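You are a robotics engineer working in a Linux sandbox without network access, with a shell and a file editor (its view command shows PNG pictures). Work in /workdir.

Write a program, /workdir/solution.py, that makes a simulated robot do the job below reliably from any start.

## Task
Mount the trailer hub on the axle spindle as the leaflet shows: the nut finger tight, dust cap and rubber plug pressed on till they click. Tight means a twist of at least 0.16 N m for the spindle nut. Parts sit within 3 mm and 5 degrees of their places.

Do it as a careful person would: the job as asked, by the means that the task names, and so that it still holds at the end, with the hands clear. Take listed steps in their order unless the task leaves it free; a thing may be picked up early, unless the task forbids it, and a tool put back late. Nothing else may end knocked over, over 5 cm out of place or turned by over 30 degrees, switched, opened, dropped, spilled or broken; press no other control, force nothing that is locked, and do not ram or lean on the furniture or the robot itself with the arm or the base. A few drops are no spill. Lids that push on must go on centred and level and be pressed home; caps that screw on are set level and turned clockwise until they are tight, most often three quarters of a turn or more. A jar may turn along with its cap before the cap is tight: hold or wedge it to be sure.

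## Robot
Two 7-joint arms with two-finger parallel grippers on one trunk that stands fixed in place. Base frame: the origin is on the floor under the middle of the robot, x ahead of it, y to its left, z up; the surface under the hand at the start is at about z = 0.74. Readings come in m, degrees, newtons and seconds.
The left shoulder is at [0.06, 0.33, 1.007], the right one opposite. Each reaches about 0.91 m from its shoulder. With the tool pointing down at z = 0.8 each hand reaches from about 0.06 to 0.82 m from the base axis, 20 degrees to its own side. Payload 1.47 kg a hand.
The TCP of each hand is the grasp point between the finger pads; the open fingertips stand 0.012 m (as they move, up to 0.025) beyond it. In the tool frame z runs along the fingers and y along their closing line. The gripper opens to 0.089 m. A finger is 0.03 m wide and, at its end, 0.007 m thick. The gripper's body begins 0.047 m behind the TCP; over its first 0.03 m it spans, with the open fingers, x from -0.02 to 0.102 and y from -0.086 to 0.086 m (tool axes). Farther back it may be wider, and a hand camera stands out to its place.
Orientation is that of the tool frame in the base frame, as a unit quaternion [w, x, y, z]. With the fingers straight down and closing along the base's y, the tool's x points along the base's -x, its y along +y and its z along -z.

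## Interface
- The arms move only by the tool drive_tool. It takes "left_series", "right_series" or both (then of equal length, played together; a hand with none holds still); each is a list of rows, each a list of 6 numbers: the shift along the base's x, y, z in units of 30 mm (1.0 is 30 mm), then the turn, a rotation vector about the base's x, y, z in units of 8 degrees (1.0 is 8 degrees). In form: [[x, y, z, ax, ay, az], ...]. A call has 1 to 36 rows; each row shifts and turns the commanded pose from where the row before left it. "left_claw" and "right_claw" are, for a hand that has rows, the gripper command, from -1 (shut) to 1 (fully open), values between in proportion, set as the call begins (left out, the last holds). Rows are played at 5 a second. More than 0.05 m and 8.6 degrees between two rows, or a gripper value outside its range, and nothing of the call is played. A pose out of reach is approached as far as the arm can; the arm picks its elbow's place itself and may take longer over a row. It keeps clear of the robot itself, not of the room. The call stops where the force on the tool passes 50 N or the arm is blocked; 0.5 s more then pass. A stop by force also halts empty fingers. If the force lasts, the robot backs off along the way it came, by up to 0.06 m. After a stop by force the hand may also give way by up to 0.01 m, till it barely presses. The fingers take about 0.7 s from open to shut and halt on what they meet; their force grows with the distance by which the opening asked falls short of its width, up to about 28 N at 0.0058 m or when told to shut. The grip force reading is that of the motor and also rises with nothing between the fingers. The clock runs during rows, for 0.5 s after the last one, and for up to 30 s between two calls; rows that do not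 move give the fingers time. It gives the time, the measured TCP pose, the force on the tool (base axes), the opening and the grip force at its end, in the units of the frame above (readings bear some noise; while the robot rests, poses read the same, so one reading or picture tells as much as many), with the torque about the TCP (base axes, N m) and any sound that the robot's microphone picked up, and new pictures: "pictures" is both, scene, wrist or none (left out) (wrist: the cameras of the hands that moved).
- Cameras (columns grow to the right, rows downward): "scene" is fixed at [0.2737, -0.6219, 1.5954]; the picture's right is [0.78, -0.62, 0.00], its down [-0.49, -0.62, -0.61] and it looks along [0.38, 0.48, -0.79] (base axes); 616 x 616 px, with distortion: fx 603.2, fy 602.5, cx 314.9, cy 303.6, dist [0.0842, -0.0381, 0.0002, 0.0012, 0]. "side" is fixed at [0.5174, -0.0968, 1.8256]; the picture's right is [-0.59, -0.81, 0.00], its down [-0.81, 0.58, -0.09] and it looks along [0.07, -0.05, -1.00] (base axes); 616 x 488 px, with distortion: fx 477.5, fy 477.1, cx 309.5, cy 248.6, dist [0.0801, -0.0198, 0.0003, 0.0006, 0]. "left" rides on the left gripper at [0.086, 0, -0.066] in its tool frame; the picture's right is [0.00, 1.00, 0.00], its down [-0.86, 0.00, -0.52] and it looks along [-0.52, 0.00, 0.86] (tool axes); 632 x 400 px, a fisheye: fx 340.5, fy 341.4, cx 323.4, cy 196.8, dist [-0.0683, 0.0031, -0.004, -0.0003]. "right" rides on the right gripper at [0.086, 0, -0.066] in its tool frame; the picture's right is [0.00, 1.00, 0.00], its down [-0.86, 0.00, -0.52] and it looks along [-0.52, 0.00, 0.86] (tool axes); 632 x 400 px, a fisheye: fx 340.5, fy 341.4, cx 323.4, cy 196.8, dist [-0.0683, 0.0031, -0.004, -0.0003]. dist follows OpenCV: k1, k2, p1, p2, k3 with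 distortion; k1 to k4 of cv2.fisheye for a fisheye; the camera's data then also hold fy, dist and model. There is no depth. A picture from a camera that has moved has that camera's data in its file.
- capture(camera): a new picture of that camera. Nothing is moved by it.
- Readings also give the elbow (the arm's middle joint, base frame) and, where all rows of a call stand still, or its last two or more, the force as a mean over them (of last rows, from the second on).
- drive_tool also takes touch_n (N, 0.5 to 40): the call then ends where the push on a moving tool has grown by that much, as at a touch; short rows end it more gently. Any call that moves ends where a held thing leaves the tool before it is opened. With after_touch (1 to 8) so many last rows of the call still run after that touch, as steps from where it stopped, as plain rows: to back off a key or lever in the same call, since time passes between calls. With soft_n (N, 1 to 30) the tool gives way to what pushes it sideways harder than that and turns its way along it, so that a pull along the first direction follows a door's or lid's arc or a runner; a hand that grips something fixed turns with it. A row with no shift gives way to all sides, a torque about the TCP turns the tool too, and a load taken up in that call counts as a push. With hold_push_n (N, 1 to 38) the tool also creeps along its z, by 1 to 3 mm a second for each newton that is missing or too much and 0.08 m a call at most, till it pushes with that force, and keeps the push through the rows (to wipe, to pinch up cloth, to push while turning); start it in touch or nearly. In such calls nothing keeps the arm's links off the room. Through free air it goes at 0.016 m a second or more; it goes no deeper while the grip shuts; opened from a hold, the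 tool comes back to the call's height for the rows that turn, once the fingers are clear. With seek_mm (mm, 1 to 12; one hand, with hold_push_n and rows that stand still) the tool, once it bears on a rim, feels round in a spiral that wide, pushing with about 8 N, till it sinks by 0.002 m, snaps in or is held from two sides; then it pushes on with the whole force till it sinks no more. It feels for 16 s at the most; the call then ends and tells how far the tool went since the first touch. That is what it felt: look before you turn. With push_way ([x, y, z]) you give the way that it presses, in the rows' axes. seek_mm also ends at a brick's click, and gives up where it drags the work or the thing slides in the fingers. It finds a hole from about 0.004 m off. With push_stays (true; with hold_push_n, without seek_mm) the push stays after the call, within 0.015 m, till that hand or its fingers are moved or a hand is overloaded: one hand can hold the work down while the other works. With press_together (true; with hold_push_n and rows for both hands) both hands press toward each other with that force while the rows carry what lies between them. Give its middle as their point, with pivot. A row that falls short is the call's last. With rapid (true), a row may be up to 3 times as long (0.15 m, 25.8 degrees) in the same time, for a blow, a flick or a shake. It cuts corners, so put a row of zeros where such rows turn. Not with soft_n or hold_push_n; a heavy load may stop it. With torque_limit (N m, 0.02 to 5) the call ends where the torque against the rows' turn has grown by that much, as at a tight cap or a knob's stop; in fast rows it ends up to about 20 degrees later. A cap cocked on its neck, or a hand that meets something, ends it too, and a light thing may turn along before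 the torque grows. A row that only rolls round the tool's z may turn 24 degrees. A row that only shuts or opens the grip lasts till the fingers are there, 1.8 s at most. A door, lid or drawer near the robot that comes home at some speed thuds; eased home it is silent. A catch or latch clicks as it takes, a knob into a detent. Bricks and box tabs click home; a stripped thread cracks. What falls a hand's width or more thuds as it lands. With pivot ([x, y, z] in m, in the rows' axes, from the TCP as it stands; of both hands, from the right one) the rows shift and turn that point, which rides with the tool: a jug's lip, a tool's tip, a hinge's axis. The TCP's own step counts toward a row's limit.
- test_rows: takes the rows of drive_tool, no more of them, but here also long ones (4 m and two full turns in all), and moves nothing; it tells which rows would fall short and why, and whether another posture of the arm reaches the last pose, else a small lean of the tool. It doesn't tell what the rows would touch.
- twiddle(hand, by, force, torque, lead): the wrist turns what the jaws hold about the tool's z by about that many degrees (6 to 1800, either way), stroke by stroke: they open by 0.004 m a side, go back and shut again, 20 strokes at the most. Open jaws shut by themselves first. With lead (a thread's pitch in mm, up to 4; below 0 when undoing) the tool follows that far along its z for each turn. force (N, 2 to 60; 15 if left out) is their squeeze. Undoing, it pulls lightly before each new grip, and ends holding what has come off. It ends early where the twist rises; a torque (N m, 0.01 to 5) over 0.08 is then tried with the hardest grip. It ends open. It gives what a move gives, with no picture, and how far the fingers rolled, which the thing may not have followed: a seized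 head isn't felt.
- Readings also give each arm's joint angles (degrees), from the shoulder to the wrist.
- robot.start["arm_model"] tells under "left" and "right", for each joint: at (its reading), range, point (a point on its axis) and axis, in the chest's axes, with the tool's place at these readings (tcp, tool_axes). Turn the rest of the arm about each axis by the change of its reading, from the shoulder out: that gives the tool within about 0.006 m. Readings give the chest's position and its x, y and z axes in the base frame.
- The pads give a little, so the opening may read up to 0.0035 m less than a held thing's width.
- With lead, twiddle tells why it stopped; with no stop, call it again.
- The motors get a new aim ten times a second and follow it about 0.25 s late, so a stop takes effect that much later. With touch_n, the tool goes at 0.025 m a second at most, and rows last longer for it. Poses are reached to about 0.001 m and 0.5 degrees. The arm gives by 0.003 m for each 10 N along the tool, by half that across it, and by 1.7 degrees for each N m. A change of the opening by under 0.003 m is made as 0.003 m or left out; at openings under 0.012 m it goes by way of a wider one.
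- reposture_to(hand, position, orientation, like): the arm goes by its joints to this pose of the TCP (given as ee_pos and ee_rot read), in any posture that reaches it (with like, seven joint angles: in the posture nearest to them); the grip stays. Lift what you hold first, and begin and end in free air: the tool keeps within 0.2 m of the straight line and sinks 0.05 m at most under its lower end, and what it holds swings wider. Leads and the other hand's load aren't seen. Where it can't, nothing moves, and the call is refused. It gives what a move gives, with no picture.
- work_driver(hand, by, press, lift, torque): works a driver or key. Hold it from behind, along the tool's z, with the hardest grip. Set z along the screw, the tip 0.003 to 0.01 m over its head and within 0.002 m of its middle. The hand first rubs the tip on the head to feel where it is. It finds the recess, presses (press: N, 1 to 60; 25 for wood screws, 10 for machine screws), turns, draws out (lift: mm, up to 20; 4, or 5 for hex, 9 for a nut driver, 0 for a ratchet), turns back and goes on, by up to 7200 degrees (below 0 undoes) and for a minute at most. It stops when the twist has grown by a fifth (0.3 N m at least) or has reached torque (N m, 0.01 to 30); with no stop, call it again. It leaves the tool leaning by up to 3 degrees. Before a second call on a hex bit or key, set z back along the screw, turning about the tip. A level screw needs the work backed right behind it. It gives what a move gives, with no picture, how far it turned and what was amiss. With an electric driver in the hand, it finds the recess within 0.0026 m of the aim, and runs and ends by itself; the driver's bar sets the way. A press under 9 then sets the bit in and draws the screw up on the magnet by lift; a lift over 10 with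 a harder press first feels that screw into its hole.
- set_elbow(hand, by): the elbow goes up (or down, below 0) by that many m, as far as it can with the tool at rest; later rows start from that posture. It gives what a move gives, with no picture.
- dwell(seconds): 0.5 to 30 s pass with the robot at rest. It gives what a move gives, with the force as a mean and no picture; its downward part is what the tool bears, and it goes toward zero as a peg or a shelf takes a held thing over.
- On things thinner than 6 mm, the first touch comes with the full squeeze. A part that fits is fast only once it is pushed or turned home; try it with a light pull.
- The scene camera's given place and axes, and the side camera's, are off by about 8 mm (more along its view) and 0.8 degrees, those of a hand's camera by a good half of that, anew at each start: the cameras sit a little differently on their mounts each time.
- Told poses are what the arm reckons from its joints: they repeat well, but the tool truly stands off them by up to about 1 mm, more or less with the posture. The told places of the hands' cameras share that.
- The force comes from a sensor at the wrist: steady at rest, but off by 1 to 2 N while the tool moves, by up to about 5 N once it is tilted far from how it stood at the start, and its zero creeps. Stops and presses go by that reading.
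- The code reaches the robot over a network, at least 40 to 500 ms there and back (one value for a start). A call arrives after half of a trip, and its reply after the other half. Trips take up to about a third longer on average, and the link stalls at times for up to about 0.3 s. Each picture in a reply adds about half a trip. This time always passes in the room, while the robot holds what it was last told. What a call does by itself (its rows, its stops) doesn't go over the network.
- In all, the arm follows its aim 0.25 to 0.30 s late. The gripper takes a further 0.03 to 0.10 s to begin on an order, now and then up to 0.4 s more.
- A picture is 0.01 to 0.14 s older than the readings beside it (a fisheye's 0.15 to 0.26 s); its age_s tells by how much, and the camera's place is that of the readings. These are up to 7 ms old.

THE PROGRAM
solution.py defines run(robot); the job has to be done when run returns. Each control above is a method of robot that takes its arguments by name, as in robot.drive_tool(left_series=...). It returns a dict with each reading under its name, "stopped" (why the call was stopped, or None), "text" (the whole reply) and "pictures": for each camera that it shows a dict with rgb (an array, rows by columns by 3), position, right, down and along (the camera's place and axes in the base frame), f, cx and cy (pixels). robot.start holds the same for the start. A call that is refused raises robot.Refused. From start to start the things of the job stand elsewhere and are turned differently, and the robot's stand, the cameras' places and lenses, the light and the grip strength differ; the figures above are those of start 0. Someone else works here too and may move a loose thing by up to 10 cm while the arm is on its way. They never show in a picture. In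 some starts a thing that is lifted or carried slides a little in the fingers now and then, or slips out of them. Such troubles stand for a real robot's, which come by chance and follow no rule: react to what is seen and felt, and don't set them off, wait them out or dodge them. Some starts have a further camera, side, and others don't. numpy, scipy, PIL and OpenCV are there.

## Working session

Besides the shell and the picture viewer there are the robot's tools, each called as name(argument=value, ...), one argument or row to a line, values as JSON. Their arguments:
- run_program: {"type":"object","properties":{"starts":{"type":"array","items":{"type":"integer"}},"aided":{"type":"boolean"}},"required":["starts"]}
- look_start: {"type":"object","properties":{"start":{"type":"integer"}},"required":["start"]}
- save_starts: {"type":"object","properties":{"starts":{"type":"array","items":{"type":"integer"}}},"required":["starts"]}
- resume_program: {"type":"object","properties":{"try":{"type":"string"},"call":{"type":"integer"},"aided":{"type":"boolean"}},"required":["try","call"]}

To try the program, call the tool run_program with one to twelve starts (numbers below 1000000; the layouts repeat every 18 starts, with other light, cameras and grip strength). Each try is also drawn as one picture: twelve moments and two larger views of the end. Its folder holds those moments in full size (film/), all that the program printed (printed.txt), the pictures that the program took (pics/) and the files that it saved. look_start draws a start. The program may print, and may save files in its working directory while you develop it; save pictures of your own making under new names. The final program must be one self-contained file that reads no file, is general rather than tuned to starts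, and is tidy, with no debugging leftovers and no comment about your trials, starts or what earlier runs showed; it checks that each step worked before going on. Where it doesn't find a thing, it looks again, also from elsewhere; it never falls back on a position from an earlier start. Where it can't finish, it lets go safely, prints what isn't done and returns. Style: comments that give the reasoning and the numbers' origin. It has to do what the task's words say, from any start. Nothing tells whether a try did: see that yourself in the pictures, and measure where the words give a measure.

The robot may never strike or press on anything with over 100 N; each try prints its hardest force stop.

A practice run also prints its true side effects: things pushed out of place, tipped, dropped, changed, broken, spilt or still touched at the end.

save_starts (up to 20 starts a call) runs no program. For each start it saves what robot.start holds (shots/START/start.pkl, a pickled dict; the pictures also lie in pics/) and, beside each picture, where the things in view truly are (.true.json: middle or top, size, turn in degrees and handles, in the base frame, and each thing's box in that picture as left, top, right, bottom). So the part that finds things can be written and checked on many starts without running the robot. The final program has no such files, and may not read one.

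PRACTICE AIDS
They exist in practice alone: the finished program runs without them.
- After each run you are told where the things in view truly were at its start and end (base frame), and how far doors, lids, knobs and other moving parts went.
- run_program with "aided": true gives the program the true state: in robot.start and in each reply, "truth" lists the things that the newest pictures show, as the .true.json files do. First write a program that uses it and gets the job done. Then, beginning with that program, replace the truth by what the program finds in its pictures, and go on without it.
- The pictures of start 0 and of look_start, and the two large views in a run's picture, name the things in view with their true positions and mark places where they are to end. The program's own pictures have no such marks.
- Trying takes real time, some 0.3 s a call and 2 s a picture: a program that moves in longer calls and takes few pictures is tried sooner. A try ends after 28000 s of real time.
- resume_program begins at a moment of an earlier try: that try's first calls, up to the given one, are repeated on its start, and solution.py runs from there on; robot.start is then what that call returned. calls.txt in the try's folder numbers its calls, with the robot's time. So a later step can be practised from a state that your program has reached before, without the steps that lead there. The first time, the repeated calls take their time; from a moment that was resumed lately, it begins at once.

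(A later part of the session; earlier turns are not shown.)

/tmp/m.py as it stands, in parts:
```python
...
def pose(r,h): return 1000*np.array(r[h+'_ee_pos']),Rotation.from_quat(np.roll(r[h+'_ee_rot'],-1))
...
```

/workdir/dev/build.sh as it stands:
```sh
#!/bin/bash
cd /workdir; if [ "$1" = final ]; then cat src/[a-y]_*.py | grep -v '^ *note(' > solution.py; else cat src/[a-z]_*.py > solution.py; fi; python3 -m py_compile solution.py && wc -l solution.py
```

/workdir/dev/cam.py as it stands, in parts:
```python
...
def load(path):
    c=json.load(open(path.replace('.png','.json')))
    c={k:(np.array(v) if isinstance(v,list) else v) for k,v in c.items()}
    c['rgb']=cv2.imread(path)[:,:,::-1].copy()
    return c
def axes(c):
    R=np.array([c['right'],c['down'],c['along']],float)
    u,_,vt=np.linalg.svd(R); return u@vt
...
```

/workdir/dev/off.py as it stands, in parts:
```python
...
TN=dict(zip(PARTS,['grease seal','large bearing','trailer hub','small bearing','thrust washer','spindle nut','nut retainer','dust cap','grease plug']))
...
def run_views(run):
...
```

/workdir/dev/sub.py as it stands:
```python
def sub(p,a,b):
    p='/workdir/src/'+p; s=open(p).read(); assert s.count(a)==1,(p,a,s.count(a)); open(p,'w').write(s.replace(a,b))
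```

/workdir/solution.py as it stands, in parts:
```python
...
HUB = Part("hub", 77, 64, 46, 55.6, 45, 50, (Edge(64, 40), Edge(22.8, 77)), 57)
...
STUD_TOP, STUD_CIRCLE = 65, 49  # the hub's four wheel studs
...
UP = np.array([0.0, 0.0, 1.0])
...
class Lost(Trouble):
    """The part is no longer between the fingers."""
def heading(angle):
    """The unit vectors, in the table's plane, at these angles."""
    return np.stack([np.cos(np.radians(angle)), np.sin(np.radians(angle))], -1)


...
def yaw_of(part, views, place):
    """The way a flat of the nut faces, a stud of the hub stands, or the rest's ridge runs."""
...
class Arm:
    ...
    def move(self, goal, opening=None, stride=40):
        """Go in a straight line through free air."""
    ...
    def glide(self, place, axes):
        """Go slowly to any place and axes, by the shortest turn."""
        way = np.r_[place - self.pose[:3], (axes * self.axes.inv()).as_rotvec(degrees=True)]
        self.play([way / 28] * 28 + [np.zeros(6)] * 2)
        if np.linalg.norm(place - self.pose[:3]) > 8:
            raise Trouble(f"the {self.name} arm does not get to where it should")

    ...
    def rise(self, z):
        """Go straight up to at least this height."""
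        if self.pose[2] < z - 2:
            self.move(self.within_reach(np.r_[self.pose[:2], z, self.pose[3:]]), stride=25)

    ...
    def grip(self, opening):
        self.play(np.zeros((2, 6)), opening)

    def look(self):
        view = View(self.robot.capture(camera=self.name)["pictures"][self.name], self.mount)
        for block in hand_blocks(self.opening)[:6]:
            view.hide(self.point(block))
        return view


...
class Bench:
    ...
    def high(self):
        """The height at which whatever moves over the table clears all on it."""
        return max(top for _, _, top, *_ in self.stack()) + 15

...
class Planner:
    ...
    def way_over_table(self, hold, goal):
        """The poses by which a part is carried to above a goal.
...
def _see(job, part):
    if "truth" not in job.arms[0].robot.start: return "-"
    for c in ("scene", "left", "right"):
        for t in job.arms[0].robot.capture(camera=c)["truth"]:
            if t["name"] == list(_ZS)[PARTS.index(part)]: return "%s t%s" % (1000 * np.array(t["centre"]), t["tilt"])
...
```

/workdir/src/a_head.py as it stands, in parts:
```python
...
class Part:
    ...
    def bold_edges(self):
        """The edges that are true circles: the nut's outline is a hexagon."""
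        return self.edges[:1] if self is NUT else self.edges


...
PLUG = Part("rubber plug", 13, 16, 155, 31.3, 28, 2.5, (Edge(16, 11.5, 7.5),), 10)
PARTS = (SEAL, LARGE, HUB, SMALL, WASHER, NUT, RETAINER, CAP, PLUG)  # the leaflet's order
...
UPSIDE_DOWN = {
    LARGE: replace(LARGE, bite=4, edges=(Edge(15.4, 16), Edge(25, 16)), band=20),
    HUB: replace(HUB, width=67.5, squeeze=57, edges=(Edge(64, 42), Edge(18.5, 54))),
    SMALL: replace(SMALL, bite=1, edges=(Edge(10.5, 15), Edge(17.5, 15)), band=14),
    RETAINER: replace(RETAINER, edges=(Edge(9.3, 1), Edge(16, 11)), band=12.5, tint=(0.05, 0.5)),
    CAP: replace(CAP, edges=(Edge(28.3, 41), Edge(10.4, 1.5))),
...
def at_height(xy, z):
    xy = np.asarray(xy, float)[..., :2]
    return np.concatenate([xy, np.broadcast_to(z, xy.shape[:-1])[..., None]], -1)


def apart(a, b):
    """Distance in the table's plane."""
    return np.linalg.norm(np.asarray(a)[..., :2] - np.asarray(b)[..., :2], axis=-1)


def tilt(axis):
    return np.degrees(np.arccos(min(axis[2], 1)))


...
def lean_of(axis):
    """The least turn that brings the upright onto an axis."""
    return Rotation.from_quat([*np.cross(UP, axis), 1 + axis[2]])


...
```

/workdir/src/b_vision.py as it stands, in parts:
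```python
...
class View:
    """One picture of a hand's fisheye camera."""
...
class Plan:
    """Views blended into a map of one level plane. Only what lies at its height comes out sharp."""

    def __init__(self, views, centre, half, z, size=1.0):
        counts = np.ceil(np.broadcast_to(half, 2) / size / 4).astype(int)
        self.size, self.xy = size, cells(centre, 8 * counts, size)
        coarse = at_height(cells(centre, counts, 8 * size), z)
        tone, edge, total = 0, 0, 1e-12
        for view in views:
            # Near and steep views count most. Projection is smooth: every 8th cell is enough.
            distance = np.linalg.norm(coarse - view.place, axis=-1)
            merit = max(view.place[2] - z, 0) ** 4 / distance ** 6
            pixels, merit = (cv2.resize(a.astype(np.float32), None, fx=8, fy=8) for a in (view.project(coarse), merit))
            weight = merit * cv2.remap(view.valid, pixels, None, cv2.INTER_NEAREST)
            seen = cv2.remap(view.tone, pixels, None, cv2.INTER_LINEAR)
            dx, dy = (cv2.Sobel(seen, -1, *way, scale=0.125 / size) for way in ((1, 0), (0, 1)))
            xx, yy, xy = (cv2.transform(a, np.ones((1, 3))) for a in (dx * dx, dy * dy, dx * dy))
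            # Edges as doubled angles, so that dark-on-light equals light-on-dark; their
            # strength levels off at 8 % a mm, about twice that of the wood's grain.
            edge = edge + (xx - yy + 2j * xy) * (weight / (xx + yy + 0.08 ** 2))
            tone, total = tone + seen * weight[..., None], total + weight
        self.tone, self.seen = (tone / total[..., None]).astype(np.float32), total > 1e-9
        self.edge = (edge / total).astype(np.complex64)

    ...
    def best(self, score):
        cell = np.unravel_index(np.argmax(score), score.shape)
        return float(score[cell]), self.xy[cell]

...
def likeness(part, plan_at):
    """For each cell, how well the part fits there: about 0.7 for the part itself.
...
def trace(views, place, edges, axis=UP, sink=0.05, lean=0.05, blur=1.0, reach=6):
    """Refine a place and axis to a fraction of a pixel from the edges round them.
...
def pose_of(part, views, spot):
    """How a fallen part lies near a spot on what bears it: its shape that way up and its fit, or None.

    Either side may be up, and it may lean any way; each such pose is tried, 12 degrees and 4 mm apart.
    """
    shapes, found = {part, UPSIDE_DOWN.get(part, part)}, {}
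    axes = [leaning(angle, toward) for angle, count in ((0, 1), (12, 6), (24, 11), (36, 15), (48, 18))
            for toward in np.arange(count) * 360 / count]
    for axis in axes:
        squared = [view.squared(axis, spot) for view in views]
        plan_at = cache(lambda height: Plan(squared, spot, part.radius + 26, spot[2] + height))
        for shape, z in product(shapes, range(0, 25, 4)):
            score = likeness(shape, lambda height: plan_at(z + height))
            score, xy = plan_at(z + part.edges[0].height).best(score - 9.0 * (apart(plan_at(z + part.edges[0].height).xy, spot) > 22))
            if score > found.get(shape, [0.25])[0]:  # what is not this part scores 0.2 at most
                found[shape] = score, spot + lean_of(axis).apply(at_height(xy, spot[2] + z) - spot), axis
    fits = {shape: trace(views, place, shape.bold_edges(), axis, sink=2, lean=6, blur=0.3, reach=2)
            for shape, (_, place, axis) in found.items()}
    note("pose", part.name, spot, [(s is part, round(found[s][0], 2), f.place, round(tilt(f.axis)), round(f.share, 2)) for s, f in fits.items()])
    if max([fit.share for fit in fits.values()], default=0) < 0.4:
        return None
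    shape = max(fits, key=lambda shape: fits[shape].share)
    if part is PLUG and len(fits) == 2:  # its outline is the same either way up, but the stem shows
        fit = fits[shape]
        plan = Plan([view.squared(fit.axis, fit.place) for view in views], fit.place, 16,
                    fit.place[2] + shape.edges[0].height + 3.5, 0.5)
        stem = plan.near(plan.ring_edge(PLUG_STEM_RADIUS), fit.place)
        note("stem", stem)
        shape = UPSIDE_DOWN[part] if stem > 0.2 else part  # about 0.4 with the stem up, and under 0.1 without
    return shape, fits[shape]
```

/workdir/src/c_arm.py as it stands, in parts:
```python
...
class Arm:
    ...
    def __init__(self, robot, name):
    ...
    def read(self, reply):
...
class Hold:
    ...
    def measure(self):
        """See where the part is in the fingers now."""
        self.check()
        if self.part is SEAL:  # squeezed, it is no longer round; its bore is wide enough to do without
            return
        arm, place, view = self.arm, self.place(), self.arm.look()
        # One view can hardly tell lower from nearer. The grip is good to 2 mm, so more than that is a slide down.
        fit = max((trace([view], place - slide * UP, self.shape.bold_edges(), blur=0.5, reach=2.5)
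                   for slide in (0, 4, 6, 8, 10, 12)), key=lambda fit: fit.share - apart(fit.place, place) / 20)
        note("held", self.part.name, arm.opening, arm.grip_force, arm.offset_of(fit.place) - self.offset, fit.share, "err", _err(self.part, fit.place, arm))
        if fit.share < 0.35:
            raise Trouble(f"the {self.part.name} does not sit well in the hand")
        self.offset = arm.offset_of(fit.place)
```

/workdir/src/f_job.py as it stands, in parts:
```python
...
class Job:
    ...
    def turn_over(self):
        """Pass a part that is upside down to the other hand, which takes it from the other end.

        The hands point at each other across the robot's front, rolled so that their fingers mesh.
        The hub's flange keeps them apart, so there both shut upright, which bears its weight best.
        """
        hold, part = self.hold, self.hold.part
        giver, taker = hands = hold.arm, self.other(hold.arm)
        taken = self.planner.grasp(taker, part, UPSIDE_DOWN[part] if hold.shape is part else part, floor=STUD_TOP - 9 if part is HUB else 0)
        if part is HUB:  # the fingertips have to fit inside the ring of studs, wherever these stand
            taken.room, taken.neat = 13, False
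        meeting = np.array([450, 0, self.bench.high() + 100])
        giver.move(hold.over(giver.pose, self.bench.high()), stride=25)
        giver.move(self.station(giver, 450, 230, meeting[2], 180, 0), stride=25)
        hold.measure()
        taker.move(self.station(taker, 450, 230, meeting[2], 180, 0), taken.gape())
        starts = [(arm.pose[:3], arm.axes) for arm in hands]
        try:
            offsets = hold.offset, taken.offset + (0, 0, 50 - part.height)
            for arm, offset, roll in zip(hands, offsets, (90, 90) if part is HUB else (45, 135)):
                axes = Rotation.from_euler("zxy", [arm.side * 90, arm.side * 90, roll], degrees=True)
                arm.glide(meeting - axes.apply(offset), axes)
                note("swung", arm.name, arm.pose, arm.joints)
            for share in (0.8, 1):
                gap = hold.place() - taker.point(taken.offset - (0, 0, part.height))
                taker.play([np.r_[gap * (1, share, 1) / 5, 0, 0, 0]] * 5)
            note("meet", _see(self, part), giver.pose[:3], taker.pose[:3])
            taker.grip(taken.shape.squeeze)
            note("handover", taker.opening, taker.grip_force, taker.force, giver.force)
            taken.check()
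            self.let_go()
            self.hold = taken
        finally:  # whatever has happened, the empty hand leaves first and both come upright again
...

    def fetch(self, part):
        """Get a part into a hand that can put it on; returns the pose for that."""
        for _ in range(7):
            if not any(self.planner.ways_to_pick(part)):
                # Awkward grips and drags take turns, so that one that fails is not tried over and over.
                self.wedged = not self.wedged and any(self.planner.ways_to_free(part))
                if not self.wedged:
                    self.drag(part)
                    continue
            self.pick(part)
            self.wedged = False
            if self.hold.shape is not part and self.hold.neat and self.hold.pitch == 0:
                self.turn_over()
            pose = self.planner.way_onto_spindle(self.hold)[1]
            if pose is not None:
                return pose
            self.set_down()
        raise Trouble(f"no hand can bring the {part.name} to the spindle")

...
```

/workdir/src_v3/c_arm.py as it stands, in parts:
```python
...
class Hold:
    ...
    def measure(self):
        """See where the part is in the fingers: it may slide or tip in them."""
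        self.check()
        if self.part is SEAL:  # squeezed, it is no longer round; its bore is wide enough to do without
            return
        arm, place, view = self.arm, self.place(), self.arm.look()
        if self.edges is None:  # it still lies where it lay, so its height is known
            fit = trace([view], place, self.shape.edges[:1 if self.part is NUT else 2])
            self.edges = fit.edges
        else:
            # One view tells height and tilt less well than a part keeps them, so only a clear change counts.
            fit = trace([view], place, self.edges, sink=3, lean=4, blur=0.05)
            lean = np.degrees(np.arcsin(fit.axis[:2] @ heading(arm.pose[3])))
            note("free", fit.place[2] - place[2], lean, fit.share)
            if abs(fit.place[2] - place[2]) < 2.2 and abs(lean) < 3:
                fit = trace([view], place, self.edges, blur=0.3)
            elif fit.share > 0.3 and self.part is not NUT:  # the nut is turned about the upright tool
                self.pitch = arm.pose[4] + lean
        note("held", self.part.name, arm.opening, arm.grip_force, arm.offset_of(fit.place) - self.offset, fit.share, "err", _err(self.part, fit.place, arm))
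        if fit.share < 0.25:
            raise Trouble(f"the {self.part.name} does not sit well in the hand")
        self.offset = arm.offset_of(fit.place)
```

```bash
cd /workdir; for s in 131 142; do echo == $s; grep -v -E " seen | mount |spindle (l|r)|TRUTH|END|DROP|eased" runs/023_start$s/log.txt | sed 's/np.float64//g; s/  */ /g' | cut -c1-210; done
```

```text
== 131
51 ease right [45.9, -56.4, -42.6, 133.4, -34.6, 93.8, 38.0]
67 choose nut retainer right [ 464.5 -538.5 765.32 -210. 0. ] True [ 0. 0. 25.61] 0
72 traced [ 464. -538. 739.7] [ 464.2 -538.69 739.95] 0.62 err [-38.1 -70.7 -0.5] t0
78 gripped 30.90 0.00 [ 0.34 -0. 25.8 ]
79 TROUBLE Lost('the nut retainer is not in the hand') [(array([ 463.8 , -538.6 , 765.6 , -210.38, -0.11]), [-35.2, 18.0, 7.6, 132.1, -4.6, 30.0, 6.4]), (array([ 341.1 , 440.4 , 1040.1 , 201.32, -0.3 ]), [-17.9
80 choose large bearing right [ 443.5 70.5 764.02 -130. 0. ] True [ 0. 0. 24.32] 0
85 traced [442. 70. 739.7] [442.22 69.73 739.59] 0.98 err [-2.1 -0.5 0.4] t0
91 gripped 50.40 16.10 [-0.49 -0. 25.4 ]
94 held large bearing 49.50 16.30 [1.33 0.52 0. ] 0.78 err [-0.2 1. -0.3] t0
96 swung right [ 450.4 -25.2 1003.8 -89.94 -90.11] [1.5, 6.2, 8.2, 137.2, 97.4, 83.7, -98.7]
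97 swung left [ 450. 62. 1003.8 269.96 90.03] [-2.2, 5.4, 5.8, 138.1, 92.6, 87.5, -8.3]
100 meet [ 451. -6. 1005.] t90 [ 450.4 -25.2 1003.8] [ 451.5 12. 1004.4]
101 handover 51.90 27.10 [0.9 3.9 3.6] [-0.2 0.7 -1.4]
104 back [ 451. -7. 1004.] t90 [ 451.8 12.1 1004.7]
106 back [ 451. -6. 1004.] t90 [ 451.8 12.1 1004.7]
108 back [447. 228. 985.] t180 [ 448.9 227.2 1004.1] [-14.6, -15.6, 26.0, 125.3, 7.5, 69.2, -6.5] [1.0, -14.5, 12.4, 125.5, 3.6, 68.8, -2.9]
110 held large bearing 51.90 27.30 [-2.19 -0.15 -0. ] 0.71 err [-0.2 0.3 0.2] t180
110 spot [442.08 189.29 767.02 165. 0. ]
123 pose large bearing [440.4 189.6 739.7] [(False, 0.75, array([441.16, 189.38, 740.48]), 0, (0.89)), (True, 0.49, array([440.94, 189.36, 762.51]), 30, (0.41))]
123 examined large bearing False [441.16 189.38 739.7 ] 0.00 err [-0.4 0.1 0.3] t180
123 choose large bearing left [441.16 189.38 767.02 160. 0. ] True [ 0. 0. 27.32] 0
127 traced [440.66 189.88 739.7 ] [441.37 189.55 740.68] 0.98 err [ 0.2 -0.6 -0.7] t180
133 gripped 52.80 27.60 [-0.5 -0. 27.2]
136 held large bearing 52.80 27.60 [-0.54 0.01 -0. ] 0.64 err [-0.8 -0. -0.2] t180
138 swung left [ 450. 28.4 1003.9 89.94 -90.11] [17.7, 6.0, -8.8, 137.4, 97.7, 85.5, -98.9]
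139 swung right [ 450.3 -59.4 1003.5 -269.67 90.08] [-14.0, 5.9, 18.3, 137.8, 92.1, 86.2, -8.6]
142 meet [ 450. 10. 1003.] t90 [ 450. 28.4 1003.9] [ 449.1 -6.6 1003. ]
143 handover 51.30 22.50 [ 0. 0.5 -0.2] [1.1 3.3 2. ]
146 back [ 450. 12. 1002.] t92 [ 449.3 -6.9 1003. ]
148 back [ 450. 12. 1002.] t92 [ 449.3 -6.9 1003. ]
150 back [ 450. -230. 985.] t2 [ 448.8 -230.7 1003. ] [0.4, -14.3, 12.8, 125.3, 3.5, 68.8, -2.8] [-14.9, -16.2, 26.3, 125.8, 7.7, 68.9, -6.8]
152 held large bearing 49.50 16.40 [-1.77 0.48 4. ] 0.78 err [-3.1 0.8 2.3] t2
152 spot [ 400.91 31.59 768.01 -135. 0. ]
166 pose large bearing [400.27 30.38 739.7 ] [(True, 0.76, array([400.93, 25.34, 745.92]), 39, (0.47)), (False, 0.29, array([401.57, 24.53, 744.31]), 38, (0.44))]
166 examined large bearing True [400.93 25.34 745.92] 38.55 err [ 5.5 -5.7 -5.9] t0
166 choose hub left [604.5 120.5 813.02 142.06 0. ] True [ 0. 0. 73.32] 0
170 traced [604. 121. 739.7] [604.24 121.05 740.83] 0.89 err [ 0.2 -0.2 -1.3] t0
177 gripped 56.10 28.70 [ 0. -0. 72.8]
180 held hub 56.10 27.90 [-0.99 0.32 -0.01] 0.63 err [-1.5 0.1 -0.3] t1
182 swung left [ 453. 73.2 1004.1 153.48 -89.64] [-8.5, 5.5, 10.4, 137.8, 90.9, 87.9, -53.4]
183 swung right [ 449.9 -50.5 1004.8 -243.52 89.82] [-3.5, 5.1, 9.1, 138.1, 93.9, 85.8, -53.1]
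186 meet [ 453. 39. 1003.] t89 [ 453. 73.2 1004.1] [ 451.7 -0.5 1004.1]
187 handover 68.10 28.00 [ 1.9 -0.9 -0.3] [ 0.5 3.7 -13.1]
190 back [ 453. 41. 1000.] t91 [ 452.1 -0.9 1003.4]
192 back [ 453. 41. 1000.] t91 [ 452.1 -0.9 1003.4]
194 back [ 452. -229. 960.] t179 [ 450.2 -229.8 1000.9] [-15.5, -15.9, 26.7, 125.3, 7.6, 69.3, -6.3] [-7.0, -14.8, 19.3, 125.8, 5.7, 68.4, -4.9]
196 held hub 68.10 28.60 [-0.01 1.42 3.98] 0.58 err [-2. 1.1 2. ] t179
196 spot [ 560.72 -548.78 821.11 -210. 0. ]
208 pose hub [ 561.2 -550.89 739.7 ] [(False, 0.73, array([ 561.37, -551. , 740.26]), 0, (0.97)), (True, 0.26, array([ 563.86, -557.13, 742.23]), 12, (0.27))]
208 examined hub False [ 561.37 -551. 739.7 ] 0.00 err [-1. -0.6 -0.2] t180
215 pose hub [ 561.37 -551. 739.7 ] [(False, 0.75, array([ 561.37, -550.91, 739.72]), 0, (0.98)), (True, 0.27, array([ 560.33, -551.9 , 740.45]), 9, (0.36))]
215 examined hub False [ 561.37 -550.91 739.7 ] 0.00 err [ 1.1 -0.2 -0.2] t180
215 choose hub right [ 561.37 -550.91 811.13 -190.46 0. ] True [ 0. 0. 71.43] 0
219 traced [ 560.87 -550.41 739.7 ] [ 561.15 -550.87 739.24] 0.90 err [-0.7 1. 0.3] t180
226 gripped 66.00 25.20 [-0.37 0. 71.3 ]
 227 [play<move] stopped in row 6 (right hand): the held thing left the tool; the commanded pose is now the measured one
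228 TROUBLE Lost('a part slipped out of the right hand') [(array([ 561.4, -550.9, 930.9, -195.4, -0.1]), [-27.9, 16.6, 4.6, 102.0, -1.4, 61.5, -7.4]), (array([ 339.3 , 439.8 , 1039.4 , 201.43, -0.13]), [-30.7, 
230 choose rubber plug right [ 607.5 -13.5 766.97 -150. 0. ] True [ 0. 0. 27.27] 0
234 traced [608. -13. 739.7] [607.17 -13.26 739.44] 1.00 err [-0.8 -0.2 0.1] t0
240 gripped 31.20 9.70 [ 0.34 0. 27.4 ]
243 held rubber plug 31.20 10.20 [ 0.54 1.05 -0. ] 0.53 err [-0.7 1. 0.7] t0
245 swung right [ 450. -28.8 1003.5 -90.18 -90.12] [10.2, 5.8, -1.3, 137.6, 97.6, 84.8, -98.9]
246 swung left [ 450.3 64.4 1003.8 270.02 90.14] [-14.0, 5.8, 17.5, 138.0, 91.7, 86.8, -8.8]
249 meet [ 451. -8. 1005.] t90 [ 450. -28.8 1003.5] [ 451.3 13. 1003.5]
250 handover 31.50 10.70 [1.4 3.7 4.2] [ 0.2 0.4 -0.7]
253 back [ 450. -8. 1004.] t90 [ 451.7 13.3 1004. ]
255 back [ 451. -8. 1004.] t90 [ 451.7 13.3 1004. ]
257 back [448. 230. 983.] t179 [ 448.8 229.2 1003.8] [-6.0, -14.6, 18.7, 125.1, 4.8, 69.2, -4.0] [-14.3, -16.0, 26.1, 125.6, 7.3, 69.1, -6.1]
259 held rubber plug 30.90 9.10 [-1.55 0.03 0. ] 0.65 err [-0.6 0.6 -0. ] t179
259 spot [461.51 209.63 766.98 165. 0. ]
272 pose rubber plug [460.2 209.61 739.7 ] [(True, 0.6, array([461.61, 211.4 , 739.79]), 16, (0.73)), (False, 0.62, array([461.28, 210.91, 741.74]), 17, (0.77))]
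272 stem 0.44022954
272 examined rubber plug False [461.28 210.91 739.7 ] 0.00 err [-1.5 -0.5 -0.2] t180
272 choose rubber plug right [ 461.28 210.91 766.97 -130. 0. ] True [ 0. 0. 27.27] 0
277 traced [459.78 210.41 739.7 ] [459.09 208.89 740.26] 1.00 err [-1.4 0. -0.8] t180
283 gripped 30.90 9.80 [-0.31 -0. 27.8 ]
286 held rubber plug 30.90 10.00 [-0.31 0.53 -0. ] 0.62 err [-2.1 0.2 1.2] t180
 288 [play<glide] heard: thud / stopped in row 22 (right hand): the held thing left the tool; the commanded pose is now the measured one
291 back [525. 404. 756.] t90 [ 449.8 289.9 1004.1]
293 back [525. 404. 756.] t90 [ 449.6 228.4 1003.9]
294 TROUBLE Lost('a part slipped out of the right hand') [(array([ 450.1 , -231.4 , 1006. , -165.05, -0.57]), [-11.3, -16.0, 23.0, 125.8, 6.6, 68.6, -6.5]), (array([ 449.6 , 228.4 , 1003.9 , 165.64, -0.1 ]), [-
== 142
1 ease right [-61.3, -24.7, 44.3, 115.7, 17.1, 83.0, 158.0]
52 choose dust cap right [ 447.5 -475.5 780.1 -200. 0. ] True [ 0. 0. 40.14] 0
57 traced [ 447. -475. 739.96] [ 447.4 -475.71 740.31] 0.86 err [-1. -1. -0.8] t0
63 gripped 56.00 17.10 [-0.01 -0. 39.44]
66 held dust cap 56.00 17.40 [-0.52 -0.84 -0. ] 0.61 err [-0.9 -0.8 -0.3] t0
68 swung right [ 451.2 -40.1 1003.9 -90.06 -89.89] [32.3, 6.3, -25.8, 137.6, 96.9, 88.1, -98.3]
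69 swung left [ 449.9 51.2 1003.3 269.96 90.03] [20.5, 5.8, -15.6, 137.9, 94.9, 88.4, -8.7]
72 meet [ 452. -22. 1005.] t90 [ 451.2 -40.1 1003.9] [ 450.1 -1.5 1004. ]
73 handover 56.00 16.10 [4.7 4.7 4.2] [-0.1 -0.6 -1.3]
76 back [ 451. -22. 1003.] t90 [ 450.2 -0.9 1004.6]
78 back [ 451. -22. 1003.] t90 [ 450.2 -0.9 1004.6]
80 back [451. 229. 980.] t180 [ 450.5 228.5 1001.5] [15.9, -14.1, -1.5, 125.5, -0.1, 68.3, 0.0] [25.1, -14.2, -9.6, 125.9, -2.5, 68.0, 2.5]
82 held dust cap 56.00 16.70 [-0.78 0.51 4. ] 0.33 err [-1. 1.1 2.1] t180
82 TROUBLE Trouble('the dust cap does not sit well in the hand') [(array([ 339.3 , -439.5 , 1039.6 , -201.56, 0.07]), [-3.0, -36.6, -13.6, 136.3, -8.5, 79.8, 9.1]), (array([ 450.5 , 228.5 , 1001.5 , 165.75, -0.
83 spot [500. 10. 780.1 150. 0. ]
88 choose small bearing right [ 459.5 -608.5 768.22 -210. 0. ] True [ 0. 0. 28.26] 0
94 traced [ 460. -609. 739.96] [ 459.94 -608.72 739.92] 0.91 err [-1.6 -0.6 -0.4] t0
100 gripped 44.00 27.30 [ 0.69 -0. 28.54]
103 held small bearing 44.00 27.70 [-0.03 -0.86 0. ] 0.65 err [-1.6 -0.7 0.7] t0
105 swung right [ 449.9 -27.9 1003.2 -90.55 -89.79] [37.3, 6.5, -28.7, 137.7, 98.9, 87.0, -98.5]
106 swung left [ 450.2 58.9 1004. 270.57 90.34] [24.2, 5.7, -20.6, 138.3, 94.5, 89.6, -8.3]
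109 meet [ 452. -7. 1004.] t90 [ 449.9 -27.9 1003.2] [ 450.2 10.9 1003.3]
110 handover 41.60 16.90 [4.4 5.5 4.1] [-0.2 -0.4 -1.4]
113 back [ 451. -8. 1003.] t90 [ 449.9 11.3 1003.8]
115 back [ 451. -8. 1003.] t90 [ 449.9 11.3 1003.8]
117 back [450. 230. 983.] t180 [ 449.5 229.5 1003.3] [17.6, -13.8, -3.2, 125.3, -0.5, 68.7, 0.7] [29.0, -14.2, -13.0, 125.3, -4.0, 69.0, 3.5]
119 held small bearing 40.80 15.10 [-1.68 0.69 4. ] 0.86 err [-2.2 1. 1.5] t180
119 spot [401.8 190.23 769.22 165. 0. ]
132 pose small bearing [400.47 189.48 739.96] [(False, 0.83, array([403.26, 189.84, 740.73]), 0, (0.93))]
132 examined small bearing False [403.26 189.84 739.96] 0.00 err [-0.1 -0.3 -0.5] t180
132 choose small bearing left [403.26 189.84 765.22 160. 0. ] True [ 0. 0. 25.26] 0
136 traced [402.76 190.34 739.96] [403.03 189.6 741.07] 0.92 err [ 0.2 0.4 -1.6] t180
142 gripped 42.40 21.30 [-0.38 -0. 26.04]
145 held small bearing 40.80 17.40 [1.79 0.1 0.01] 0.85 err [ 2.4 1.1 -2.7] t179
147 swung left [ 450.3 26. 1004.7 90.23 -89.71] [49.9, 7.5, -41.6, 137.3, 99.7, 88.6, -97.8]
148 swung right [ 450.3 -64.7 1004.6 -270.68 90.42] [13.2, 5.3, -10.3, 138.4, 93.3, 89.2, -8.5]
151 meet [ 450. 6. 1003.] t90 [ 450.3 26. 1004.7] [ 451.2 -13. 1005.3]
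152 handover 43.20 27.60 [-2.9 -1.3 -0.6] [2.2 4.2 1.1]
155 back [ 452. 7. 1005.] t90 [ 450.2 -13.7 1004.3]
157 back [ 452. 7. 1005.] t90 [ 450.2 -13.7 1004.3]
159 back [ 452. -229. 985.] t0 [ 451.7 -228.5 1005.4] [25.5, -15.1, -10.3, 126.3, -2.8, 67.9, 2.4] [15.4, -13.6, -0.9, 124.8, 0.1, 69.0, 0.3]
161 held small bearing 43.20 27.40 [-1.25 -1.08 0.01] 0.68 err [-1.5 -1.8 0.4] t0
161 spot [ 500.93 -491.37 768.23 -195. 0. ]
174 pose small bearing [ 500.84 -489.65 739.96] [(True, 0.73, array([ 499.48, -497.17, 747.18]), 37, (0.47)), (False, 0.49, array([ 501.7 , -488.77, 768.94]), 34, (0.43))]
174 examined small bearing True [ 499.48 -497.17 747.18] 37.34 err [ 5.6 -1.4 -7.7] t0
174 choose hub right [ 431.5 -120.5 813.28 -167.25 0. ] True [ 0. 0. 73.32] 0
178 traced [ 431. -120. 739.96] [ 430.92 -120.09 739.63] 0.84 err [-1.8 -1.3 -0.1] t0
185 gripped 56.00 27.50 [-0.15 -0. 73.55]
188 held hub 56.00 28.10 [ 0.52 -1.39 0. ] 0.66 err [-1.4 -1.9 -0.4] t1
190 swung right [ 451.4 -72.1 1001.4 68.24 90.17] [33.1, 6.9, -32.1, 138.0, 93.2, 92.4, -53.3]
191 swung left [ 448.4 50.5 1003.8 -26.52 90.36] [30.2, 5.8, -25.3, 138.4, 95.7, 89.2, -53.5]
194 meet [ 453. -37. 1002.] t90 [ 451.4 -72.1 1001.4] [ 452.5 2.5 1002.7]
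195 handover 67.60 27.80 [1.7 4.5 2.1] [ -0.1 -0.6 -16.8]
198 back [475. -33. 993.] t98 [ 452.8 2.9 1002.2]
200 back [475. -34. 993.] t98 [ 452.8 2.9 1002.2]
 201 [play<glide] heard: thud / stopped in row 22 (left hand): the held thing left the tool; the commanded pose is now the measured one
202 TROUBLE Lost('a part slipped out of the left hand') [(array([ 450.2 , -230.6 , 1003.9 , -165.75, -0.01]), [28.6, -14.5, -13.1, 125.5, -3.3, 68.7, 2.8]), (array([ 453.5 , 179.9 , 1007.4 , 167.79, -2.66]), [3
```

```bash
cd /workdir; python3 - <<'E'
import sys; sys.path.insert(0,'dev')
from sub import sub
sub('c_arm.py','if fit.share < 0.35:','if fit.share < 0.25:')
sub('a_head.py','width=67.5, squeeze=57, ','width=67.5, squeeze=57, bite=45, ')
sub('b_vision.py','''    def __init__(self, views, centre, half, z, size=1.0):''','''    def __init__(self, views, centre, half, z, size=1.0, even=False):''')
sub('b_vision.py','''            # Near and steep views count most. Projection is smooth: every 8th cell is enough.
            distance = np.linalg.norm(coarse - view.place, axis=-1)
            merit = max(view.place[2] - z, 0) ** 4 / distance ** 6
''','''            # Near and steep views count most, unless all are to count evenly.
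            # Projection is smooth: every 8th cell is enough.
            distance = np.linalg.norm(coarse - view.place, axis=-1)
            merit = (max(view.place[2] - z, 0) ** 4 / distance ** 6) ** (0.15 if even else 1)
''')
s=open('src/b_vision.py').read()
a=s.index("    shapes, found = {part"); b=s.index('    if part is PLUG and')
s=s[:a]+'''    shapes, found = {part, UPSIDE_DOWN.get(part, part)}, {}
    for angle, count in ((0, 1), (12, 6), (24, 11), (36, 15), (48, 18)):
        for axis in (leaning(angle, toward) for toward in np.arange(count) * 360 / count):
            squared = [view.squared(axis, spot) for view in views]
            plan_at = cache(lambda height: Plan(squared, spot, part.radius + 26, spot[2] + height, even=True))
            for shape, z in product(shapes, range(0, 25, 4)):
                score, plan = likeness(shape, lambda height: plan_at(z + height)), plan_at(z + shape.edges[0].height)
                score, xy = plan.best(score - 9.0 * (apart(plan.xy, spot) > 22))
                if score > found.get((shape, angle), [0.25])[0]:  # what is not this part scores 0.2 at most
                    found[shape, angle] = score, spot + lean_of(axis).apply(at_height(xy, spot[2] + z) - spot), axis
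    fits = [(shape, trace(views, place, shape.bold_edges(), axis, sink=2, lean=6, blur=0.3, reach=2), score)
            for (shape, _), (score, place, axis) in found.items()]
    note("pose", part.name, spot, [(s is part, round(c, 2), f.place, round(tilt(f.axis)), round(float(f.share), 2)) for s, f, c in sorted(fits, key=lambda f: -f[1].share - f[2])[:3]])
    if max([fit.share for _, fit, _ in fits], default=0) < 0.4:
        return None
    shape, fit, _ = max(fits, key=lambda entry: entry[1].share + entry[2])
'''+s[b:]
s=s.replace('''    if part is PLUG and len(fits) == 2:  # its outline is the same either way up, but the stem shows
        fit = fits[shape]
''','''    if part is PLUG:  # its outline is the same either way up, but the stem shows
''').replace('''        shape = UPSIDE_DOWN[part] if stem > 0.2 else part  # about 0.4 with the stem up, and under 0.1 without
    return shape, fits[shape]''','''        true = UPSIDE_DOWN[part] if stem > 0.2 else part  # about 0.4 with the stem up, and under 0.1 without
        fit.place, shape = fit.place + (shape.edges[0].height - true.edges[0].height) * fit.axis, true
    return shape, fit''')
open('src/b_vision.py','w').write(s)
E
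cat > dev/mkposes.py <<'E'
def note(*a): pass
exec(open('/workdir/dev/off.py').read())
import os
def pic(v): return dict(rgb=v.rgb,position=v.place/1000,right=v.axes[0],down=v.axes[1],along=v.axes[2],f=v.focal[0],fy=v.focal[1],cx=v.middle[0],cy=v.middle[1],dist=v.dist),v.valid.astype(np.uint8)
os.makedirs('/workdir/dev/poses',exist_ok=True)
for run in sys.argv[1:]:
    calls,W,get=run_views(run); C={c[0]:c for c in calls}; done=set()
    for l in open(f'/workdir/runs/{run}/log.txt'):
        m=re.match(r'(\d+) pose ([a-z ]+) \[(.*?)\]',l)
        if not m: continue
        n=int(m[1]); part=[p for p in PARTS if p.name==m[2]][0]; spot=np.array(m[3].split(),float); ks=[k for k in W if k<=n][-3:]
        t=[t for k in ks for t in C[k][4].get('truth',[]) if t['name']==TN[part]]
        t=(1000*np.array(t[0]['centre']),t[0]['tilt']) if t else None
        near=t is not None and apart(t[0],spot)<30
        key=(part.name,near and t[1]//8)
        if key in done: continue
        done.add(key); pickle.dump((part.name,spot,[pic(get(k)) for k in ks],t if near else None),open(f'/workdir/dev/poses/{run}_{n}.pkl','wb'))
E
cat > dev/tposes.py <<'E'
import sys
L=[]
def note(*a): L.append(a)
exec(open('/workdir/dev/off.py').read())
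for f in sorted(glob.glob('/workdir/dev/poses/%s.pkl'%(sys.argv[1] if sys.argv[1:] else '*'))):
    name,spot,pics,t=pickle.load(open(f,'rb')); part=[p for p in PARTS if p.name==name][0]; V=[]
    for p,valid in pics: V.append(View(p,np.zeros(6))); V[-1].valid=valid.astype(np.float32)
    L.clear(); r=pose_of(part,V,spot)
    if r: tl=tilt(r[1].axis) if r[0] is part else 180-tilt(r[1].axis); e=(r[1].place+r[1].axis*part.height/2-t[0]).round(1) if t else '-'
    print(f.split('/')[-1][:-4],name,'true',t and t[1],'got',r and (round(tl),e),[(a,b,d,e_) for a,b,c,d,e_ in L[0][3]],L[1:] and round(float(L[1][1]),2))
E
python3 dev/mkposes.py 021_start135 021_start143 022_start131 023_start131 023_start142 >/dev/null; time python3 dev/tposes.py
```

```text
021_start135_105 grease seal true None got None [] []
021_start135_535 nut true None got None [] []
021_start143_191 hub true 0 got (0, array([-0.3, -0.8,  1.6])) [(True, 0.64, 0, 0.85), (False, 0.46, 1, 0.62), (False, 0.34, 4, 0.49)] []
021_start143_323 hub true 180 got (180, array([0.1, 0.9, 0.1])) [(False, 0.71, 0, 0.91), (False, 0.31, 8, 0.45)] []
022_start131_131 nut retainer true None got (179, '-') [(False, 0.66, 1, 0.75), (False, 0.64, 7, 0.68), (False, 0.58, 9, 0.65)] []
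023_start131_123 large bearing true 180 got (180, array([0.2, 0.4, 0.5])) [(False, 0.75, 0, 0.9), (False, 0.65, 0, 0.9), (False, 0.47, 1, 0.92)] []
023_start131_166 large bearing true 0 got (1, array([-0.4,  0.3,  0.4])) [(True, 0.76, 1, 0.82), (True, 0.74, 1, 0.82), (True, 0.61, 1, 0.81)] []
023_start131_208 hub true 180 got (180, array([-0.6, -1. ,  0.8])) [(False, 0.74, 0, 0.97), (False, 0.28, 0, 0.97)] []
023_start131_272 rubber plug true 180 got (176, array([ 0.4, -0.3,  1.2])) [(False, 0.51, 4, 0.88), (False, 0.52, 8, 0.83), (True, 0.45, 3, 0.89)] 0.49
023_start142_132 small bearing true 180 got (180, array([ 0.2, -0.1,  1.2])) [(False, 0.83, 0, 0.94), (False, 0.74, 1, 0.94), (False, 0.61, 1, 0.93)] []
023_start142_174 small bearing true 0 got (0, array([-1.5,  1.7,  1.3])) [(True, 0.71, 0, 0.81), (True, 0.67, 1, 0.81), (True, 0.54, 2, 0.81)] []
real	2m16.044s
user	2m15.841s
sys	0m0.292s
```

```bash
cd /workdir; python3 - <<'E'
import sys; sys.path.insert(0,'dev')
from sub import sub
sub('f_job.py',''', floor=STUD_TOP - 9 if part is HUB else 0)
        if part is HUB:  # the fingertips have to fit inside the ring of studs, wherever these stand
            taken.room, taken.neat = 13, False
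''',''')
        taken.yaw = 45
''')
sub('f_job.py','(0, 0, 50 - part.height)','(0, 0, 80 - part.height)')
sub('f_job.py','''            for share in (0.8, 1):
''','''            if part is HUB and taken.shape is HUB:
                self.line_up_studs(taker)
            for share in (0.9, 1):
''')
sub('f_job.py','''    def fetch(self''','''    def line_up_studs(self, taker):
        """Roll both hands, each half the way, till the taker's fingers will pass between the hub's studs."""
        giver, axis = self.hold.arm, taker.axes.apply(-UP)
        foot = self.hold.place() - HUB.height * axis
        stud = lean_of(axis).apply(at_height(heading(yaw_of(HUB, [taker.look().squared(axis, foot)], foot)), 0))
        x, y, _ = taker.axes.inv().apply(stud)
        roll = np.degrees(np.arctan2(y, x)) % 90 - 45
        note("studs", roll)
        for arm in (giver, taker):  # they face each other, so the same roll turns them opposite ways
            arm.glide(arm.pose[:3], arm.axes * Rotation.from_euler("z", roll / 2, degrees=True))

    def fetch(self''')
E
cat > dev/exp_drop.py <<'E'
import random
_carry, _done = Job.carry, set()
def _dcarry(self, goal):
    hold, arm = self.hold, self.hold.arm
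    if hold.part in _done or apart(goal, self.bench.spindle) > 40: return _carry(self, goal)
    _done.add(hold.part)
    path = np.array([arm.pose] + self.planner.way_over_table(hold, goal))
    s = np.r_[0, np.cumsum(np.linalg.norm(np.diff(path[:, :3], axis=0), axis=1) + 1e-6)]
    u = s[-1] - random.random() * min(s[-1], 260)
    for p, k in zip(path[1:], s[1:]):
        if k < u: arm.move(p, stride=25)
    arm.move([np.interp(u, s, c) for c in path.T], stride=25)
    at = hold.place() - self.bench.spindle
    arm.grip(hold.shape.width + 6); arm.grip(hold.shape.width + 25); arm.rise(self.bench.high() + 25)
    note("XDROP", hold.part.name, "r %.0f z %.0f" % (np.hypot(*at[:2]), at[2]), "spindle", self.bench.spindle[:2], "->", _see(self, hold.part))
    raise Lost("x")
Job.carry = _dcarry
E
dev/build.sh; cat dev/exp_drop.py >> solution.py; python3 -m py_compile solution.py
cat > dev/sum.sh <<'E'
#!/bin/bash
# sum.sh RUNGLOB [pattern]
cd /workdir; for d in runs/$1; do echo "== $d"; grep -E "${2:-XDROP|TROUBLE|examined|drag|handover|studs|Error|False \[|DROP at}" $d/log.txt | grep -v "TROUBLE x" | sed -E 's/np.float64//g; s/  +/ /g; s/(DROP at [^:]*):.*/\1/' | cut -c1-${3:-170}; done
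E
chmod +x dev/sum.sh
```

```text
1553 solution.py
```

run_program(
  starts=[131,142,136,137],
  aided=true,
)

```text
start 131: the program ran to its end; ended at 803 s after 375 calls; force stops 0; side effects: none; picture: runs/024_start131/film.png
truly, at the start (base frame, m): grease seal middle [0.445, -0.435, 0.744], turned -138.0 degrees; large bearing middle [0.444, 0.071, 0.748], turned 151.0 degrees; trailer hub middle [0.604, 0.121, 0.778], turned -128.0 degrees; small bearing middle [0.635, -0.234, 0.747], turned -20.0 degrees; thrust washer middle [0.586, -0.355, 0.762], turned -104.0 degrees; nut retainer middle [0.465, -0.539, 0.745], turned 152.0 degrees; spindle nut middle [0.438, 0.31, 0.747], turned 27.0 degrees; dust cap middle [0.439, -0.254, 0.76], turned 34.0 degrees; grease plug middle [0.608, -0.013, 0.746], turned 58.0 degrees
truly, at the end (base frame, m): grease seal middle [0.496, -0.266, 0.768], turned -110.0 degrees; large bearing middle [0.444, 0.071, 0.748], turned 151.0 degrees; trailer hub middle [0.604, 0.121, 0.778], turned -128.0 degrees; small bearing middle [0.635, -0.234, 0.747], turned -20.0 degrees; thrust washer middle [0.586, -0.355, 0.762], turned -104.0 degrees; nut retainer middle [0.465, -0.539, 0.745], turned 152.0 degrees; spindle nut middle [0.438, 0.31, 0.747], turned 27.0 degrees; dust cap middle [0.438, -0.254, 0.76], turned 34.0 degrees; grease plug middle [0.608, -0.013, 0.746], turned 58.0 degrees; washer rest middle [0.586, -0.355, 0.75], turned -104.0 degrees
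Not done, as the grease seal is not seen on the spindle. Still to be mounted: grease seal, large bearing, hub, small bearing, washer, nut, nut retainer, dust cap, rubber plug
375 calls; ['86 TROUBLE x', '129 TROUBLE the grease seal is not in the hand', '182 TROUBLE the grease seal has not followed the fingers', '227 TROUBLE the grease seal is not seen on the spindle', '277 TROUBLE the grease seal is not seen on the spindle', '323 TROUBLE the grease seal is not seen on the spindle']

start 142: the program ran to its end; ended at 711 s after 346 calls; force stops 0; side effects: none; picture: runs/024_start142/film.png
truly, at the start (base frame, m): grease seal middle [0.531, -0.372, 0.744], turned -59.0 degrees; large bearing middle [0.505, 0.132, 0.748], turned -38.0 degrees; trailer hub middle [0.433, -0.121, 0.778], turned 14.0 degrees; small bearing middle [0.461, -0.61, 0.747], turned -49.0 degrees; thrust washer middle [0.714, -0.391, 0.762], turned -77.0 degrees; nut retainer middle [0.651, -0.524, 0.745], turned -99.0 degrees; spindle nut middle [0.596, -0.017, 0.747], turned -158.0 degrees; dust cap middle [0.448, -0.477, 0.76], turned 166.0 degrees; grease plug middle [0.676, -0.047, 0.746], turned 105.0 degrees; washer rest middle [0.714, -0.391, 0.75], turned -77.0 degrees; leaflet middle [0.843, -0.05, 0.873], turned -98.0 degrees
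truly, at the end (base frame, m): 
Not done, as the left arm refuses: row 1 steps farther than a row can; nothing moved. Still to be mounted: hub, small bearing, washer, nut, nut retainer, dust cap, rubber plug
The hands are not clear: the left arm refuses: row 1 steps farther than a row can; nothing moved
337 calls; ['72 TROUBLE x', '135 TROUBLE the grease seal is not in the hand', '205 TROUBLE x', '274 TROUBLE x', '334 TROUBLE a part slipped out of the left hand', '336 TROUBLE the left arm refuses: row 1 steps farther than a row can; nothing moved']

start 136: the program ran to its end; ended at 1456 s after 542 calls; force stops 0; side effects: none; picture: runs/024_start136/film.png
truly, at the start (base frame, m): grease seal middle [0.792, -0.439, 0.744], turned 32.0 degrees; large bearing middle [0.507, 0.197, 0.748], turned -173.0 degrees; trailer hub middle [0.509, -0.138, 0.778], turned 96.0 degrees; small bearing middle [0.461, -0.314, 0.747], turned -83.0 degrees; thrust washer middle [0.663, -0.201, 0.762], turned -81.0 degrees; nut retainer middle [0.618, -0.292, 0.745], turned 37.0 degrees; spindle nut middle [0.513, 0.304, 0.747], turned -158.0 degrees; dust cap middle [0.509, -0.466, 0.76], turned -6.0 degrees; grease plug middle [0.491, 0.404, 0.746], turned -86.0 degrees
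truly, at the end (base frame, m): grease seal middle [0.66, -0.03, 0.789], turned 78.0 degrees; large bearing middle [0.66, -0.03, 0.802], turned 161.0 degrees; trailer hub middle [0.52, -0.118, 0.791], turned 98.0 degrees; small bearing middle [0.461, -0.314, 0.747], turned -83.0 degrees; thrust washer middle [0.663, -0.201, 0.762], turned -81.0 degrees; nut retainer middle [0.618, -0.292, 0.745], turned 37.0 degrees; spindle nut middle [0.513, 0.304, 0.747], turned -158.0 degrees; dust cap middle [0.509, -0.466, 0.76], turned -6.0 degrees; grease plug middle [0.491, 0.404, 0.746], turned -86.0 degrees
Not done, as the hub is not seen on the spindle. Still to be mounted: hub, small bearing, washer, nut, nut retainer, dust cap, rubber plug
542 calls; ['99 TROUBLE x', '167 TROUBLE x', '238 TROUBLE x', '292 TROUBLE the hub is not seen on the spindle', '344 TROUBLE the hub is not seen on the spindle', '389 TROUBLE the hub is not seen on the spindle']

start 137: the program ran to its end; ended at 2861 s after 1160 calls; force stops 0; side effects: none; picture: runs/024_start137/film.png
truly, at the start (base frame, m): grease seal middle [0.693, -0.182, 0.744], turned -16.0 degrees; large bearing middle [0.566, 0.352, 0.748], turned -165.0 degrees; trailer hub middle [0.477, 0.201, 0.778], turned 90.0 degrees; small bearing middle [0.614, -0.349, 0.747], turned 132.0 degrees; thrust washer middle [0.537, -0.157, 0.762], turned -85.0 degrees; nut retainer middle [0.615, -0.091, 0.745], turned -84.0 degrees; spindle nut middle [0.521, -0.072, 0.747], turned 166.0 degrees; dust cap middle [0.408, -0.184, 0.76], turned 117.0 degrees; grease plug middle [0.497, 0.085, 0.746], turned -134.0 degrees
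truly, at the end (base frame, m): grease seal middle [0.609, 0.02, 0.789], turned 57.0 degrees; large bearing middle [0.61, 0.02, 0.802], turned 52.0 degrees; trailer hub middle [0.61, 0.02, 0.824], turned 93.0 degrees; small bearing middle [0.61, 0.02, 0.855], turned 53.0 degrees; thrust washer middle [0.61, 0.019, 0.864], turned -97.0 degrees; nut retainer middle [0.61, 0.02, 0.878], turned 163.0 degrees; spindle nut middle [0.61, 0.02, 0.874], turned -64.0 degrees; dust cap middle [0.517, -0.049, 0.768], turned -159.0 degrees; grease plug middle [0.497, 0.085, 0.746], turned -134.0 degrees
Not done, as the dust cap is not seen on the spindle. Still to be mounted: dust cap, rubber plug
1160 calls; ['88 TROUBLE x', '165 TROUBLE x', '240 TROUBLE x', '326 TROUBLE x', '434 TROUBLE x', '532 TROUBLE x']
```

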